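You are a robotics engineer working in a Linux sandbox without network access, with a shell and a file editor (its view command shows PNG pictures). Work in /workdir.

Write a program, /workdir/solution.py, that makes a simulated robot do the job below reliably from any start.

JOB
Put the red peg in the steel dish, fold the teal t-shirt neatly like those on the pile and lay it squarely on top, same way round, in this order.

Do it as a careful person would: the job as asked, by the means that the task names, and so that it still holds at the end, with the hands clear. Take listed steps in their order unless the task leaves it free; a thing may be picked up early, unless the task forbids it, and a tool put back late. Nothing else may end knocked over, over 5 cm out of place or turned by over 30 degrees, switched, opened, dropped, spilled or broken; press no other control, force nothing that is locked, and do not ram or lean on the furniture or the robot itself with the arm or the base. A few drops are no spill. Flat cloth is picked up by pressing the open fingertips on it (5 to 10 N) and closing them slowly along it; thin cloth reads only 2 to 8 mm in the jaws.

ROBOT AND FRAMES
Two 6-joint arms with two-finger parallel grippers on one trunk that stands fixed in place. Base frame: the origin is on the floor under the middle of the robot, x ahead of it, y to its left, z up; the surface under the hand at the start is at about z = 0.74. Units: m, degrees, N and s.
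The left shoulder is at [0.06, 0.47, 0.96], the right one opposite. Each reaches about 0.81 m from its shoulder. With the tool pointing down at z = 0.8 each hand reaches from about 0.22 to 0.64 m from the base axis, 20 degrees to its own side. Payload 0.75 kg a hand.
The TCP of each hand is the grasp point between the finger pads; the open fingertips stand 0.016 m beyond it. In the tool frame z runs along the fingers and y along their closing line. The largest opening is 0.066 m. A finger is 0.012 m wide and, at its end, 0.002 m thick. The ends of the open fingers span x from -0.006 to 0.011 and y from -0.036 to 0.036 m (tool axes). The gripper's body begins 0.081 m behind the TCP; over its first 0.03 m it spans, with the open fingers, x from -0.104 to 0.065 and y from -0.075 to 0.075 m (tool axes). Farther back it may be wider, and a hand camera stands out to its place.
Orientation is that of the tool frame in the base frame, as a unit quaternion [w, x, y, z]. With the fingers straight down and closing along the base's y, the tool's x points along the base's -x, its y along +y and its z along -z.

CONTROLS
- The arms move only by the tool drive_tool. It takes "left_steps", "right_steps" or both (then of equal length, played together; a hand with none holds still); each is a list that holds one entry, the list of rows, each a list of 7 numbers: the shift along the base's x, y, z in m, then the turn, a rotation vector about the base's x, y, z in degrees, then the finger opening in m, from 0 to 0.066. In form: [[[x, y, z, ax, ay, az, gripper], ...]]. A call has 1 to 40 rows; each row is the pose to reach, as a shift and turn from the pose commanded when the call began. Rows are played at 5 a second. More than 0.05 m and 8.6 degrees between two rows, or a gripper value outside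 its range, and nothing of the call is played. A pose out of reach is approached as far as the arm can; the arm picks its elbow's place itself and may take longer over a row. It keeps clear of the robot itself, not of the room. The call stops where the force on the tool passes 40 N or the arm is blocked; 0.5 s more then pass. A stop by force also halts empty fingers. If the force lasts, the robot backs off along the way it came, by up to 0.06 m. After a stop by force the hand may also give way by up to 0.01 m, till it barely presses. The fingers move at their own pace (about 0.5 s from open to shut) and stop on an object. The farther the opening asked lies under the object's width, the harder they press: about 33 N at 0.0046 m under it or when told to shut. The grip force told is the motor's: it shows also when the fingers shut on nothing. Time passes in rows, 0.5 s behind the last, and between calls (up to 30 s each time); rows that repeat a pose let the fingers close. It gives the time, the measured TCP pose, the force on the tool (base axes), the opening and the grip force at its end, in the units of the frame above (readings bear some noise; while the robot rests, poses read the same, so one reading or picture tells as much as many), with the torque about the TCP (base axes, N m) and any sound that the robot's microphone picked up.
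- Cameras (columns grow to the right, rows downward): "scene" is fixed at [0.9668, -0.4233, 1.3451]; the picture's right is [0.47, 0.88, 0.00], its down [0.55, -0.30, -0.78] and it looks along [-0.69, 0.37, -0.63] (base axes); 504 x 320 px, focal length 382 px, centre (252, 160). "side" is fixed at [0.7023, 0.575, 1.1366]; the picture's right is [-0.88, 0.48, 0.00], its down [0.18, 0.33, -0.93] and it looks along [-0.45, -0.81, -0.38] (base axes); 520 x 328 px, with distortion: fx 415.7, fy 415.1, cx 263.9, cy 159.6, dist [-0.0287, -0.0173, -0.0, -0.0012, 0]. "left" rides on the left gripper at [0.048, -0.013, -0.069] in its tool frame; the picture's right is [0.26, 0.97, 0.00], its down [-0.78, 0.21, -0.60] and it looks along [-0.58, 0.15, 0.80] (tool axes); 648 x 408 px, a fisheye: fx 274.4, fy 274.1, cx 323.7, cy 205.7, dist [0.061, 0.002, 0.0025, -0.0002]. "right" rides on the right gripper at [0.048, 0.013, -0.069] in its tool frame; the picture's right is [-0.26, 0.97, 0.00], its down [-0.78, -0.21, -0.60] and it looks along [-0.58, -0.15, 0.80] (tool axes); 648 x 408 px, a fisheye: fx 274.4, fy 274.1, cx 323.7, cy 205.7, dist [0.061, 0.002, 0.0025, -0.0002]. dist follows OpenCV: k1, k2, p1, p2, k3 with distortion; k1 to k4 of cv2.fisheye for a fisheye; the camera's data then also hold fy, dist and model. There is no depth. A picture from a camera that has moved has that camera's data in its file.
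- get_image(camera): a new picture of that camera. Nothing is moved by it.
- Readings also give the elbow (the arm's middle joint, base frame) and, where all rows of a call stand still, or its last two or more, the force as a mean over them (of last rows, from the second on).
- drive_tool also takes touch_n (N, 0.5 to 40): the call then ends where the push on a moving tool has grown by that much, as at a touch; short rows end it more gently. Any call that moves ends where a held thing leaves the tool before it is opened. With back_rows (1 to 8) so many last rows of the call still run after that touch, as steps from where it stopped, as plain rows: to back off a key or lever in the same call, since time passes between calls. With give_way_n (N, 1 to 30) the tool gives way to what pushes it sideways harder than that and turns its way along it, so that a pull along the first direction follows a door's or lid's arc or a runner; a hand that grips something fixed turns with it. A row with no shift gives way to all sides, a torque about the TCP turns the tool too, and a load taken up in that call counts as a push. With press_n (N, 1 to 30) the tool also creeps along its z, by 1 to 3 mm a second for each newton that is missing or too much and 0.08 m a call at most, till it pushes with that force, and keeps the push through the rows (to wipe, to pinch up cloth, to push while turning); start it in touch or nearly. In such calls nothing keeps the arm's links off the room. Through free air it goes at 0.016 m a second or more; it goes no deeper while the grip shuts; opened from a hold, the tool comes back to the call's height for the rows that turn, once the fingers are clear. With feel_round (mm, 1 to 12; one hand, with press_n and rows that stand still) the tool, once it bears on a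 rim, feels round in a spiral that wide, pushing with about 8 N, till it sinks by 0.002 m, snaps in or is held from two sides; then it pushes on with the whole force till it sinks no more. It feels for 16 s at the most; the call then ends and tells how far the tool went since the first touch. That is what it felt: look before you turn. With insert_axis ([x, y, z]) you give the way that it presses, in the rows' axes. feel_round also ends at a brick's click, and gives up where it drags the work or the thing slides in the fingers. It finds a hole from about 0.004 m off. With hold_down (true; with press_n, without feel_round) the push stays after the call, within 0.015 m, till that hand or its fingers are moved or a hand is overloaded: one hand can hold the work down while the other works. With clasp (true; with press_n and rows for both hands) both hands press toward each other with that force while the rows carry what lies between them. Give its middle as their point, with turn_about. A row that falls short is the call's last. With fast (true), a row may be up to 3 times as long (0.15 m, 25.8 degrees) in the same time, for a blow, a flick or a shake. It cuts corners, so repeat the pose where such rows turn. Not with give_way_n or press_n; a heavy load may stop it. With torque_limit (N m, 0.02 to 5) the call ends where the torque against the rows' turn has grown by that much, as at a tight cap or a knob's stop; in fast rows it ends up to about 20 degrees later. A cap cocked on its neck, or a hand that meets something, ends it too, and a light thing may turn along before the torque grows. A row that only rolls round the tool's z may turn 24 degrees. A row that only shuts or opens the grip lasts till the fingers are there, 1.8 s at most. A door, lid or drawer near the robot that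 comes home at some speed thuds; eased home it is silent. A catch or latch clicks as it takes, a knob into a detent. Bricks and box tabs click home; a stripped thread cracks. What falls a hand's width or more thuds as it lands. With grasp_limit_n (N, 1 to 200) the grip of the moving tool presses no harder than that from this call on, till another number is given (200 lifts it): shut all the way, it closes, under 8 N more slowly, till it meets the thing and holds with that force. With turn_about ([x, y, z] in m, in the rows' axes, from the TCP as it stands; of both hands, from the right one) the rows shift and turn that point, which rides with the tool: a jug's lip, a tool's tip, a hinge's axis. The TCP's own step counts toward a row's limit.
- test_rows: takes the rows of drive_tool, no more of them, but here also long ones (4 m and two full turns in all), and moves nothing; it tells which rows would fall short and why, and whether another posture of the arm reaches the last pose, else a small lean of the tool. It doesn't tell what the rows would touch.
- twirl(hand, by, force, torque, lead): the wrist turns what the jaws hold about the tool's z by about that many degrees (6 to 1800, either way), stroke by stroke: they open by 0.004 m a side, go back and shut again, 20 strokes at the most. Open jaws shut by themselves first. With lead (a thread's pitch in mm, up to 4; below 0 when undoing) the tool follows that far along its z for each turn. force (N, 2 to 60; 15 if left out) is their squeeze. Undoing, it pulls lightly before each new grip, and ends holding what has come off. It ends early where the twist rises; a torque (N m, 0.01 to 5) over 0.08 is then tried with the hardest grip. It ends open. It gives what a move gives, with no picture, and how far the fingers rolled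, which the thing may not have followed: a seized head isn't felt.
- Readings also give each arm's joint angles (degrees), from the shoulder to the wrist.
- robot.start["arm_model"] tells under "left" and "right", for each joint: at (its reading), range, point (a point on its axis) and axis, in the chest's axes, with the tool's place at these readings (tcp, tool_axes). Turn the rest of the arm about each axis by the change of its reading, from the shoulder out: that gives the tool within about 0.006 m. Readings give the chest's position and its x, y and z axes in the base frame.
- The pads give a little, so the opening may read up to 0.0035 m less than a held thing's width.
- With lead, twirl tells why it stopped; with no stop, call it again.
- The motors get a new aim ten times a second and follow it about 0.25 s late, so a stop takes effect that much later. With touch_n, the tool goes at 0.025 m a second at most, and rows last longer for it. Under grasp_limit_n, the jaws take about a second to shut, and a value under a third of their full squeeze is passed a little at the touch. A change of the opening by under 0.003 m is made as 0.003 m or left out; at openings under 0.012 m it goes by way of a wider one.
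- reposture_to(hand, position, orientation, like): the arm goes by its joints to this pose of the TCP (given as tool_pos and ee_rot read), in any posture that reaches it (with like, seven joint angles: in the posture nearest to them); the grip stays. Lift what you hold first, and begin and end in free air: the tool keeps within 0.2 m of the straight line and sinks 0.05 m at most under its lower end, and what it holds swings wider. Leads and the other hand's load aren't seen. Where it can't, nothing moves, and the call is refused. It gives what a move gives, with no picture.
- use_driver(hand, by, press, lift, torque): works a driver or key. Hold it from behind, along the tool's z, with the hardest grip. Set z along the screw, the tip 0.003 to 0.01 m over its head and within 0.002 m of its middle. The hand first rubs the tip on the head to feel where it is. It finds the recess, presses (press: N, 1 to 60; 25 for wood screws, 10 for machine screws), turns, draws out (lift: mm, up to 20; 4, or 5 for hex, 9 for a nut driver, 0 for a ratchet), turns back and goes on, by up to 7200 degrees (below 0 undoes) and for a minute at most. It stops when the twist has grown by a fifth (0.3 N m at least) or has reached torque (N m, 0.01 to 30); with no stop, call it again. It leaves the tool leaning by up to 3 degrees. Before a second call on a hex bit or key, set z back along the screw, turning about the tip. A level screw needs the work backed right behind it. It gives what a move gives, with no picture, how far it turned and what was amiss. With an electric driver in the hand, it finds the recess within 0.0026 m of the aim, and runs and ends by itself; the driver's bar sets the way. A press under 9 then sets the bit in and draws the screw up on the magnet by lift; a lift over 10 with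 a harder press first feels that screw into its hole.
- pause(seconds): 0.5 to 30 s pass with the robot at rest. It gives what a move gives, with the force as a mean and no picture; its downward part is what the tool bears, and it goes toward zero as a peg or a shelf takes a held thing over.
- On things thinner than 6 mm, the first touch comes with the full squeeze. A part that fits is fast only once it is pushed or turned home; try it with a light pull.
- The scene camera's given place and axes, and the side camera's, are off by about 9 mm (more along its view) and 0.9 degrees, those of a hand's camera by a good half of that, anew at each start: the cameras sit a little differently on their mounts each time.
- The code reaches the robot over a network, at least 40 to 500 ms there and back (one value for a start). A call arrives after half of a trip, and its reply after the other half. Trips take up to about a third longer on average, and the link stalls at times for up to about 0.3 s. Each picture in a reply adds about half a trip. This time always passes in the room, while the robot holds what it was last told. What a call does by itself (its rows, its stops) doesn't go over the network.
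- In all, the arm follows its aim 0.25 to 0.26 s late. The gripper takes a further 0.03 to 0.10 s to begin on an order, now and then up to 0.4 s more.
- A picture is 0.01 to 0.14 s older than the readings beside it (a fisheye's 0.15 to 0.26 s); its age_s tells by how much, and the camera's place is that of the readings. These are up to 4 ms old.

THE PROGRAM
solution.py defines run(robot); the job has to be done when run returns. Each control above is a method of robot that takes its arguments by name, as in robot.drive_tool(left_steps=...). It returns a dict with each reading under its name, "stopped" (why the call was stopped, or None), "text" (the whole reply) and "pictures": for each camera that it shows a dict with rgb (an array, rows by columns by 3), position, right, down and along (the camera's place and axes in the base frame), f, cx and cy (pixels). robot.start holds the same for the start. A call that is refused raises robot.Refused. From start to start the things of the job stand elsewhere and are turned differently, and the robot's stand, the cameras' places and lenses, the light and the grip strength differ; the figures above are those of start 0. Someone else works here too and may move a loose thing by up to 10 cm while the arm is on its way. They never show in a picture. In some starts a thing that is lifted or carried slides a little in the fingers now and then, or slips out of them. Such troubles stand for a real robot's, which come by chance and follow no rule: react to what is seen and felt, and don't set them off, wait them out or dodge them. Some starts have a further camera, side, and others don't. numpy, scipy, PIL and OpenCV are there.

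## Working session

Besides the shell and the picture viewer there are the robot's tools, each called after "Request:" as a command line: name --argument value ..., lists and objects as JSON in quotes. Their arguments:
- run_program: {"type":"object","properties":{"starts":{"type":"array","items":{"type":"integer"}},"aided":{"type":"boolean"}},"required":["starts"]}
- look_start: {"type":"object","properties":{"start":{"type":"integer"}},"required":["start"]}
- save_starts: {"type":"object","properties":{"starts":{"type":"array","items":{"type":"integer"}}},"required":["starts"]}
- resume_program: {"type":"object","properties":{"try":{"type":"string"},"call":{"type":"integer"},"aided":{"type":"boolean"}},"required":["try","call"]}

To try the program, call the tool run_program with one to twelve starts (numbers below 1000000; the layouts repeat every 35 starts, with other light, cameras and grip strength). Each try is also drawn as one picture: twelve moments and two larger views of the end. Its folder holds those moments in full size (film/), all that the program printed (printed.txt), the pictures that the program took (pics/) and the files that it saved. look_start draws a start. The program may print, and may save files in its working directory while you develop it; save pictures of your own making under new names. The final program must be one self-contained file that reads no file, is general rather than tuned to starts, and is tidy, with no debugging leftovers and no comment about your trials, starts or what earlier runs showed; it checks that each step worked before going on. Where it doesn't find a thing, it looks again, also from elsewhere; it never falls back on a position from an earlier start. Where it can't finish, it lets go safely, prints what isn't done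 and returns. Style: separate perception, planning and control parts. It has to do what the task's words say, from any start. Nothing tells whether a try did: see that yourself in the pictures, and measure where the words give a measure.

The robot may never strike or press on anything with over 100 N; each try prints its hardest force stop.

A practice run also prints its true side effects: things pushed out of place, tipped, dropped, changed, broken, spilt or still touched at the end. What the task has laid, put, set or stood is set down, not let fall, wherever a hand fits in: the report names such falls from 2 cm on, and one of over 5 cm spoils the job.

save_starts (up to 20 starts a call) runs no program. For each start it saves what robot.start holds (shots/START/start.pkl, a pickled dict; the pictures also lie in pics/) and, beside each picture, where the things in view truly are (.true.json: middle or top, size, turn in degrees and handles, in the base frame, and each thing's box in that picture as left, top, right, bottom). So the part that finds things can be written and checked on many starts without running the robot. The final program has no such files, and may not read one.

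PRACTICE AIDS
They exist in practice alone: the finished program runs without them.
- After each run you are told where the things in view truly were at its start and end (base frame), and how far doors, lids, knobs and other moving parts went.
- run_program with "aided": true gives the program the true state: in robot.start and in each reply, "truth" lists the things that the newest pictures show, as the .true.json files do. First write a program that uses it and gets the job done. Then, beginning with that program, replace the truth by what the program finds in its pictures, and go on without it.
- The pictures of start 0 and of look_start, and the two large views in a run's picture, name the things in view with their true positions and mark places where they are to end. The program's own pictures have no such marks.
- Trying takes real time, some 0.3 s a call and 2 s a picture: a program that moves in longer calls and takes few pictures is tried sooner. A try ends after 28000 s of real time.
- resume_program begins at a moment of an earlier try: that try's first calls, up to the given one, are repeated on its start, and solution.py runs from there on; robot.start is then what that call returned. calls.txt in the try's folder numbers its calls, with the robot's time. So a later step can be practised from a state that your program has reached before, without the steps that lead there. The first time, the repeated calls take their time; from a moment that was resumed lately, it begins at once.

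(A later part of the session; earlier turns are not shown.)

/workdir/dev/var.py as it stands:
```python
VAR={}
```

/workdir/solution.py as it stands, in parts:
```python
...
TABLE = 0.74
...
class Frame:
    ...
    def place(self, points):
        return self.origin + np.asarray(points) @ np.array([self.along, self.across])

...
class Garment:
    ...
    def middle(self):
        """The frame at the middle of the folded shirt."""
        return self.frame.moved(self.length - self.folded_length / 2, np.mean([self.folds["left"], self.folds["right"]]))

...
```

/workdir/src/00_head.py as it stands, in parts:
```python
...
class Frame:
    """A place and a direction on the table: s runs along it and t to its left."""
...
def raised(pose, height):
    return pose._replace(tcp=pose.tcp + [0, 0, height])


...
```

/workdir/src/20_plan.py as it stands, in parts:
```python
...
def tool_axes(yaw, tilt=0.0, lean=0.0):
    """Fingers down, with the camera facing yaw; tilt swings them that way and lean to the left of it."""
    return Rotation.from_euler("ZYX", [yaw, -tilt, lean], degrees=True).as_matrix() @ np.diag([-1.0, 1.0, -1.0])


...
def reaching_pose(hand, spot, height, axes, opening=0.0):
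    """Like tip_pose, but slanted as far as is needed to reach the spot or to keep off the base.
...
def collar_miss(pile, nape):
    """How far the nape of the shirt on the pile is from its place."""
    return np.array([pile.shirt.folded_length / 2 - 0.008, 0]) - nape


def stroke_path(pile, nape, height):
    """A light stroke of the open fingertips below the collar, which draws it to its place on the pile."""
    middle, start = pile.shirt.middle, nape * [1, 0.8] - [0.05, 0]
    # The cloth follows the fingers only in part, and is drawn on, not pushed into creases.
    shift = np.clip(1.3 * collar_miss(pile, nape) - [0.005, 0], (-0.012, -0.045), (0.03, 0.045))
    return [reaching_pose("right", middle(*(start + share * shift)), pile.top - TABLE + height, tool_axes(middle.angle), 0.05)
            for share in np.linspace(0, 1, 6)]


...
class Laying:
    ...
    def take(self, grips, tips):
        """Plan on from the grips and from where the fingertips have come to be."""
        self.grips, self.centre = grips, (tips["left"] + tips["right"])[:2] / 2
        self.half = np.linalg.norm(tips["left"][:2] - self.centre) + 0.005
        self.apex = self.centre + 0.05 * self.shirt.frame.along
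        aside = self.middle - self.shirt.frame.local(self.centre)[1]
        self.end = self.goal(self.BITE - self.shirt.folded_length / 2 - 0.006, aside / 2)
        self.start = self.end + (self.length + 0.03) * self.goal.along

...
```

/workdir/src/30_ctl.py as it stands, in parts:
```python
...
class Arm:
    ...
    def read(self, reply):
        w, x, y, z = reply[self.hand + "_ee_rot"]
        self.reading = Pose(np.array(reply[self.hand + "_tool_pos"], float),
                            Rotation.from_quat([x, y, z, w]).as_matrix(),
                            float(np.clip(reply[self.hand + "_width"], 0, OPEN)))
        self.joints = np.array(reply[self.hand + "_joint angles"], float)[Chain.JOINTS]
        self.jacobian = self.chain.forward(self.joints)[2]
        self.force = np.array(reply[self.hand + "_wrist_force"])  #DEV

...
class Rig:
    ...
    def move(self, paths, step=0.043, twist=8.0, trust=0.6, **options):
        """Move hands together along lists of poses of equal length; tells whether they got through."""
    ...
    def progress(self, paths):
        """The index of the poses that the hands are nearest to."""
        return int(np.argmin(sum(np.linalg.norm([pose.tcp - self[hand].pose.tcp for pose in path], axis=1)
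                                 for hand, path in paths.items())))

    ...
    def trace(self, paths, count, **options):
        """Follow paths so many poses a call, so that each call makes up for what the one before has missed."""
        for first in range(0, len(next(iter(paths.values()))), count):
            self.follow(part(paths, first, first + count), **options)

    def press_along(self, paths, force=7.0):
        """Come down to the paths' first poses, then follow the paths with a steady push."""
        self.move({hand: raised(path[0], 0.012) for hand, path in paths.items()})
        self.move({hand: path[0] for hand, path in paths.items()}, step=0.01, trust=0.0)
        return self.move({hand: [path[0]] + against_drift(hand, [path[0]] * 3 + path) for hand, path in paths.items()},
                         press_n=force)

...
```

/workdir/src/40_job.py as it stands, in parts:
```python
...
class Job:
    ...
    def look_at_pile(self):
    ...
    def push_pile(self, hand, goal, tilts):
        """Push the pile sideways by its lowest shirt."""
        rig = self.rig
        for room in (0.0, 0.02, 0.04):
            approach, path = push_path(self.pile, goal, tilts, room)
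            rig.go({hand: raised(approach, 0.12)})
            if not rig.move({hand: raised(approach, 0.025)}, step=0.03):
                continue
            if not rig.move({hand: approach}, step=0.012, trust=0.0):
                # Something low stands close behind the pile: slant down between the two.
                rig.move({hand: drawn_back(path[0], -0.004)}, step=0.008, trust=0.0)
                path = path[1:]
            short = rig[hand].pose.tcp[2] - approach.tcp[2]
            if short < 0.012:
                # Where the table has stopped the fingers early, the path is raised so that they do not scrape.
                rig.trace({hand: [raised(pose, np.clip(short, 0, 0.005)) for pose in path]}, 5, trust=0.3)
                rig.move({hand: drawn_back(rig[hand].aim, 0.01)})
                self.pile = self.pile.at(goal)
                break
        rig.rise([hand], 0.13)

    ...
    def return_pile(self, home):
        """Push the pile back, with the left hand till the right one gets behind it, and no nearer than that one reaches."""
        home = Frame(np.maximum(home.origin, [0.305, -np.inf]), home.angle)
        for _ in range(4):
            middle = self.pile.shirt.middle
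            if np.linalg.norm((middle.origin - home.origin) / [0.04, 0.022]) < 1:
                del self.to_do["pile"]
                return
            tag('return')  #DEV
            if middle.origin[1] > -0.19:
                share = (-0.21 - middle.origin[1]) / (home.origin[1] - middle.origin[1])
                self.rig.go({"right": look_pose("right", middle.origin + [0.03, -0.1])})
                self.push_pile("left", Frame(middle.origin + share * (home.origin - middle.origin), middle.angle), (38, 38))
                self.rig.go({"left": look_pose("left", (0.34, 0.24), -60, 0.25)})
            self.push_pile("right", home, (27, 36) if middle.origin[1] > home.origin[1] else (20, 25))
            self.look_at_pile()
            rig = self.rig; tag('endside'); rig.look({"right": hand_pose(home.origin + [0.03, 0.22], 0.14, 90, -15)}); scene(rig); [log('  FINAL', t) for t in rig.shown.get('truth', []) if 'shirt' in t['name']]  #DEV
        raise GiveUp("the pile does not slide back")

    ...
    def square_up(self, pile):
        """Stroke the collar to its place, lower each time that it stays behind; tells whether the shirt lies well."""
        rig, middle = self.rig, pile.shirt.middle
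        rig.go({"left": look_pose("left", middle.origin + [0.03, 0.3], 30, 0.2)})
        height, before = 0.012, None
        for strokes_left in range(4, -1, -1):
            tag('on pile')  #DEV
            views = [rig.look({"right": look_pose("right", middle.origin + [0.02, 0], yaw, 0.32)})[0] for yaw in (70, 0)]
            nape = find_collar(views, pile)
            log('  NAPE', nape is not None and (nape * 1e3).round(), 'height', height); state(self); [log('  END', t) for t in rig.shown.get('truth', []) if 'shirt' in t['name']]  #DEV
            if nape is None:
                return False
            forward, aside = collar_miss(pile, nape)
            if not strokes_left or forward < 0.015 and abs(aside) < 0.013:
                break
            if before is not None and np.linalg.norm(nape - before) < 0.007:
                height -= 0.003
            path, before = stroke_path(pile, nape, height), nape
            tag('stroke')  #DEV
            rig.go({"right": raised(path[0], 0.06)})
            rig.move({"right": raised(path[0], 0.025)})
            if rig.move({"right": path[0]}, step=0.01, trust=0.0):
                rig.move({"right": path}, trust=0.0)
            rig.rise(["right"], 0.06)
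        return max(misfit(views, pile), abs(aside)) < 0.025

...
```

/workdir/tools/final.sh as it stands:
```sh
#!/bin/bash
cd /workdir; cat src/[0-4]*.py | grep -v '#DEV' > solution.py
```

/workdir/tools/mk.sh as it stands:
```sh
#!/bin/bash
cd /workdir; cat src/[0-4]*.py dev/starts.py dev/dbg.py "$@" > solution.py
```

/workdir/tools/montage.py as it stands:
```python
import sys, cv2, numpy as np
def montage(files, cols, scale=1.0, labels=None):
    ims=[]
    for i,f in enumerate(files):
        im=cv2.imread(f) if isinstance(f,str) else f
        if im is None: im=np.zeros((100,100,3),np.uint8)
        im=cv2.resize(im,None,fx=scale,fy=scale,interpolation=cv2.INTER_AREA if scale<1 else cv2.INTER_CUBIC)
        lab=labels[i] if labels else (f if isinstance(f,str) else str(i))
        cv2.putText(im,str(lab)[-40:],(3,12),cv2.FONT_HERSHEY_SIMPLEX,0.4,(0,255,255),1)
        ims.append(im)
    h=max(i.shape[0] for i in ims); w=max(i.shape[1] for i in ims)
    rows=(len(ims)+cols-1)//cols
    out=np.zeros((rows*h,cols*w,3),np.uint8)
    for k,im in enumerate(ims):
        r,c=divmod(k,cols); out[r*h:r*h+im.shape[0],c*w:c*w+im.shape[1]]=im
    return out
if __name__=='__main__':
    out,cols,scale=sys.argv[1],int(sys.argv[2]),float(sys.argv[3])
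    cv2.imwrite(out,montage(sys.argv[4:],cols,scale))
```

```bash
cd /workdir; python3 - <<'EOF'
p='src/30_ctl.py'; s=open(p).read()
s=s.replace('''    def press_along(''','''    def skim(self, hand, path, lift):
        """Follow a path close over the table; each time that the fingers jam on it, go on a little higher."""
        while path and lift < 0.014:
            if self.move({hand: [raised(pose, lift) for pose in path[:5]]}, trust=0.3):
                path = path[5:]
            else:
                path, lift = path[self.progress({hand: path}):], lift + 0.002

    def press_along(''')
s=s.replace('''self.force = np.array(reply[self.hand + "_wrist_force"])  #DEV''','''self.force = np.array(reply[self.hand + "_wrist_force"], float)''')
open(p,'w').write(s)
p='src/40_job.py'; s=open(p).read()
s=s.replace('''                # Where the table has stopped the fingers early, the path is raised so that they do not scrape.
                rig.trace({hand: [raised(pose, np.clip(short, 0, 0.005)) for pose in path]}, 5, trust=0.3)
''','''                # Where the fingers have met the table, the path is raised so that they do not scrape.
                rig.skim(hand, path, np.clip(short + (0.002 if rig[hand].force[2] > 12 else 0), 0, 0.005))
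''')
s=s.replace('''        home = Frame(np.maximum(home.origin, [0.305, -np.inf]), home.angle)
''','''        home = Frame(np.maximum(home.origin, [0.305, -np.inf]), home.angle)
        if not self.pile.covered:
            self.look_at_pile()
''')
open(p,'w').write(s)
EOF
cat tools/endfilm.py; python3 tools/endfilm.py 029 12,14,13,32,51,65,47,1,11,6,36 4 0.85 4
```

```text
import sys,glob,json,cv2,numpy as np; sys.path.insert(0,'tools')
from montage import montage
# endfilm.py run starts cols scale back,back : right-camera pictures counted from the end
run,starts,cols,scale=sys.argv[1],sys.argv[2].split(','),int(sys.argv[3]),float(sys.argv[4]); ims=[];labs=[]
for s in starts:
    F=sorted(glob.glob(f'runs/{run}_start{s}/pics/*_right.png'))
    for b in sys.argv[5].split(','):
        ims.append(cv2.imread(F[-int(b)])[:300,100:560]); labs.append(s+' '+F[-int(b)].split('/')[-1][:3])
cv2.imwrite('viz/m1.png',montage(ims,cols,scale,labs))
```

View /workdir/viz/m1.png

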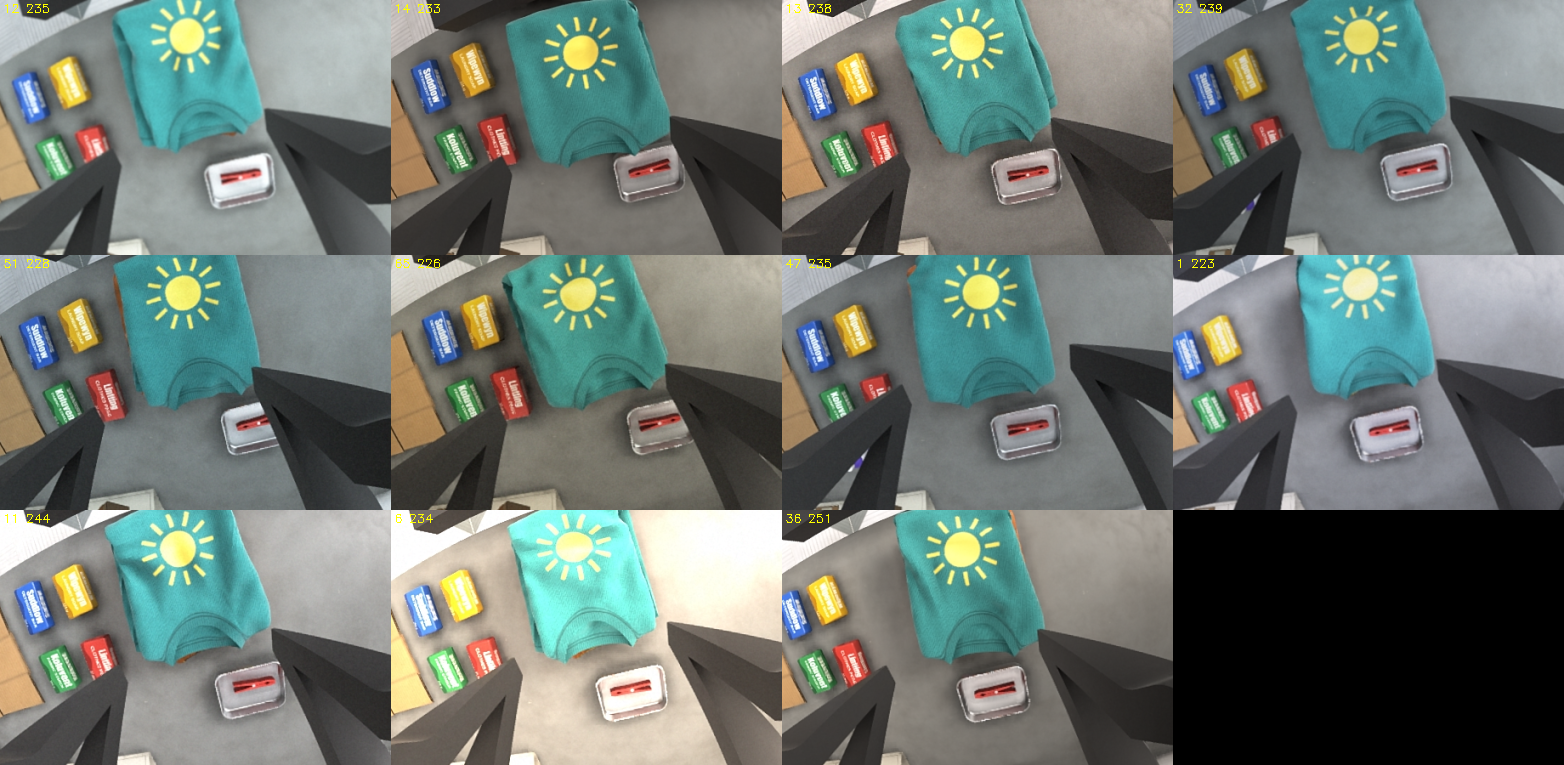

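```bash
cd /workdir; cat > /tmp/s1.py <<'EOF'
import sys,pickle,cv2,numpy as np; sys.path.insert(0,'/workdir/tools')
from montage import montage
ims=[];labs=[]
for k in (12,14,13,32,51,65,47,1,11,6,36):
    A=pickle.load(open(f'/workdir/runs/029_start{k}/pics.pkl','rb'))
    p=[p for t,h,p in A if t=='endside' and h=='right'][-1]
    ims.append(cv2.cvtColor(p['rgb'],cv2.COLOR_RGB2BGR)[0:230,130:500]); labs.append(k); del A
cv2.imwrite('/workdir/viz/m1.png',montage(ims,4,1.05,labs))
EOF
python3 /tmp/s1.py
```

```text
(no output)
```

View /workdir/viz/m1.png

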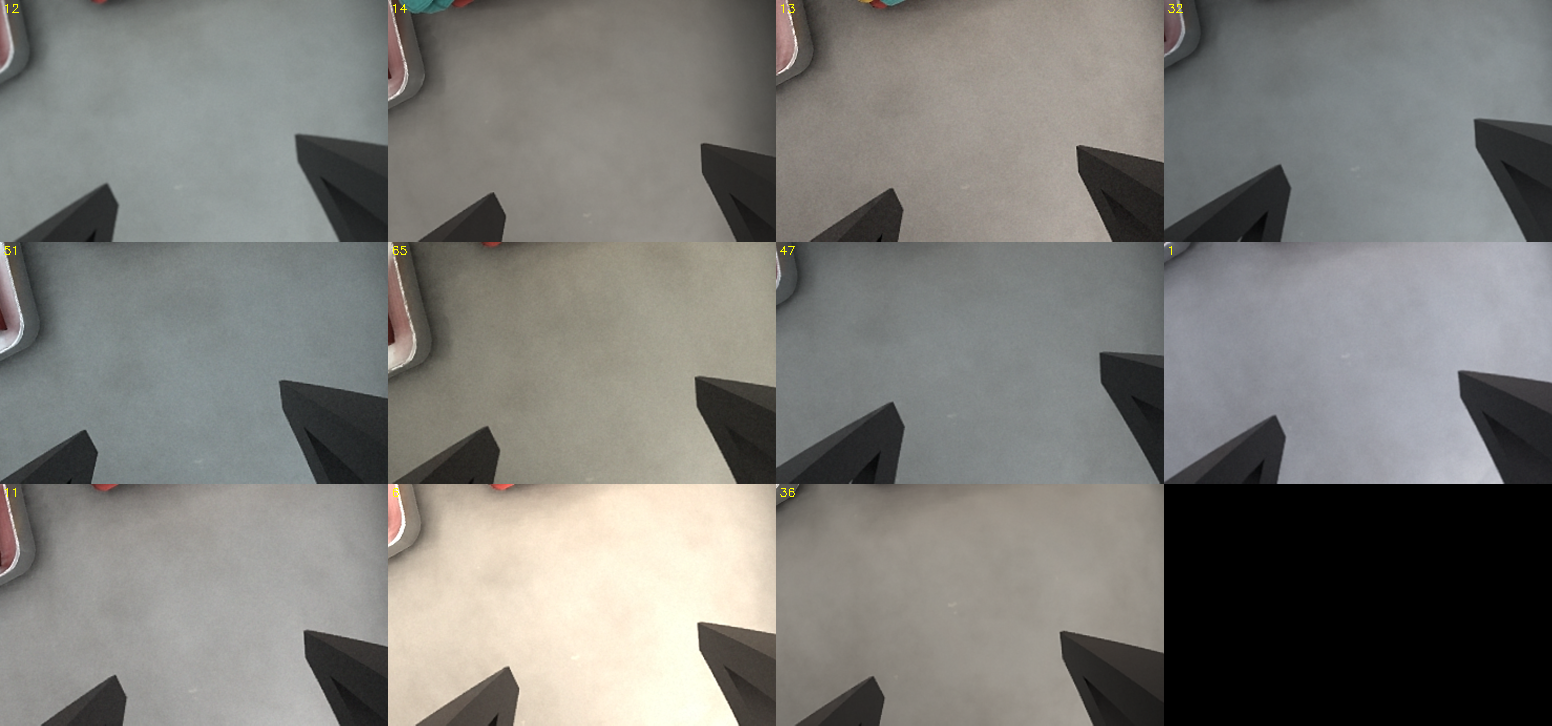

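```bash
cd /workdir; cat > /tmp/s1.py <<'EOF'
import sys,pickle,cv2,numpy as np; sys.path.insert(0,'/workdir/tools')
from montage import montage
ims=[];labs=[]
for k in (12,14,13,32,51,65,47,1,11,6,36):
    A=pickle.load(open(f'/workdir/runs/029_start{k}/pics.pkl','rb'))
    p=[p for t,h,p in A if t=='endside' and h=='scene'][-1]
    d=np.array([0.34,-0.39,0.80])-p['position']; u=p['cx']+p['f']*(d@p['right'])/(d@p['along']); v=p['cy']+p['f']*(d@p['down'])/(d@p['along'])
    u,v=int(u),int(v); ims.append(cv2.cvtColor(p['rgb'],cv2.COLOR_RGB2BGR)[max(0,v-55):v+65,max(0,u-80):u+80]); labs.append(k); del A
cv2.imwrite('/workdir/viz/m1.png',montage(ims,4,2.4,labs))
EOF
python3 /tmp/s1.py
```

```text
(no output)
```

View /workdir/viz/m1.png

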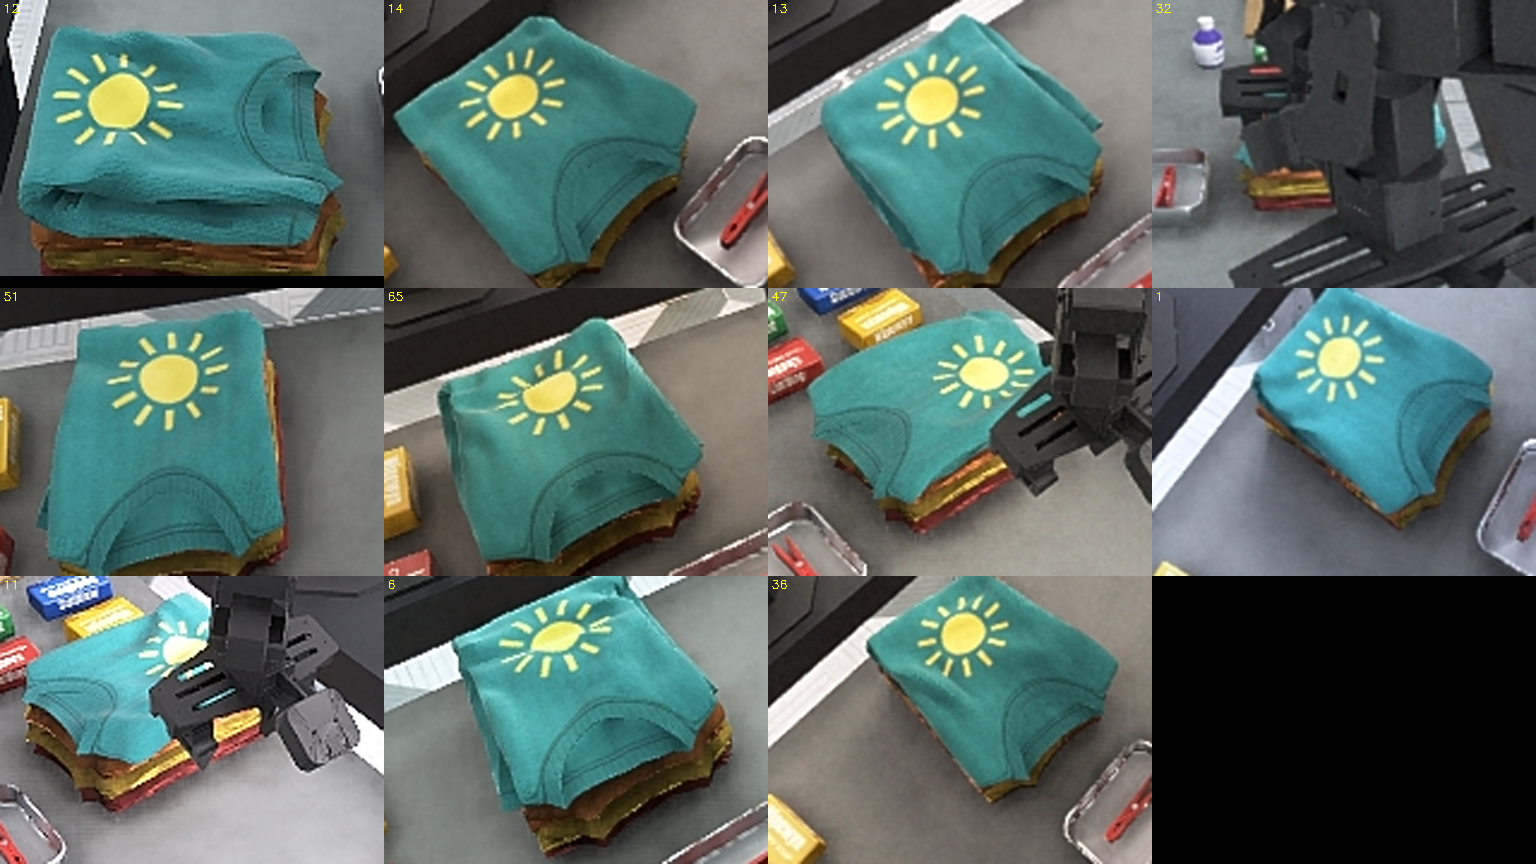

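```bash
cd /workdir; python3 - <<'EOF'
p='src/20_plan.py'; s=open(p).read()
s=s.replace("self.shirt.folded_length / 2 - 0.006, aside / 2)","self.shirt.folded_length / 2 - 0.004, aside / 2)")
s=s.replace("np.array([pile.shirt.folded_length / 2 - 0.008, 0]) - nape","np.array([pile.shirt.folded_length / 2 - 0.005, 0]) - nape")
s=s.replace('''    return [reaching_pose("right", middle(*(start + share * shift)), pile.top - TABLE + height, tool_axes(middle.angle), 0.05)
            for share in np.linspace(0, 1, 6)]
''','''    return [reaching_pose("right", spot, pile.top - TABLE + height, tool_axes(middle.angle), 0.05)
            for spot in middle.place(np.linspace(start, start + shift, 6))]
''')
open(p,'w').write(s)
p='src/40_job.py'; s=open(p).read()
s=s.replace("forward < 0.015 and abs(aside) < 0.013","forward < 0.011 and abs(aside) < 0.013")
open(p,'w').write(s)
EOF
tools/mk.sh dev/var.py; python3 tools/dry.py 0,12,16,23 | tail; tools/final.sh; awk 'length>125{print FILENAME": "FNR": "length}' solution.py; grep -nE "DEV|log\(|tag\(|show\(|report\(|open\(" solution.py | grep -v np.log; python3 -m pyflakes solution.py 2>&1 | head; wc -l solution.py; python3 -c "import solution"; cp solution.py final_v2.py
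```

```text
Done.
start 0 clock 330
Done.
start 12 clock 328
Done.
start 16 clock 331
Done.
start 23 clock 326
python3.13: No module named pyflakes
1657 solution.py
```

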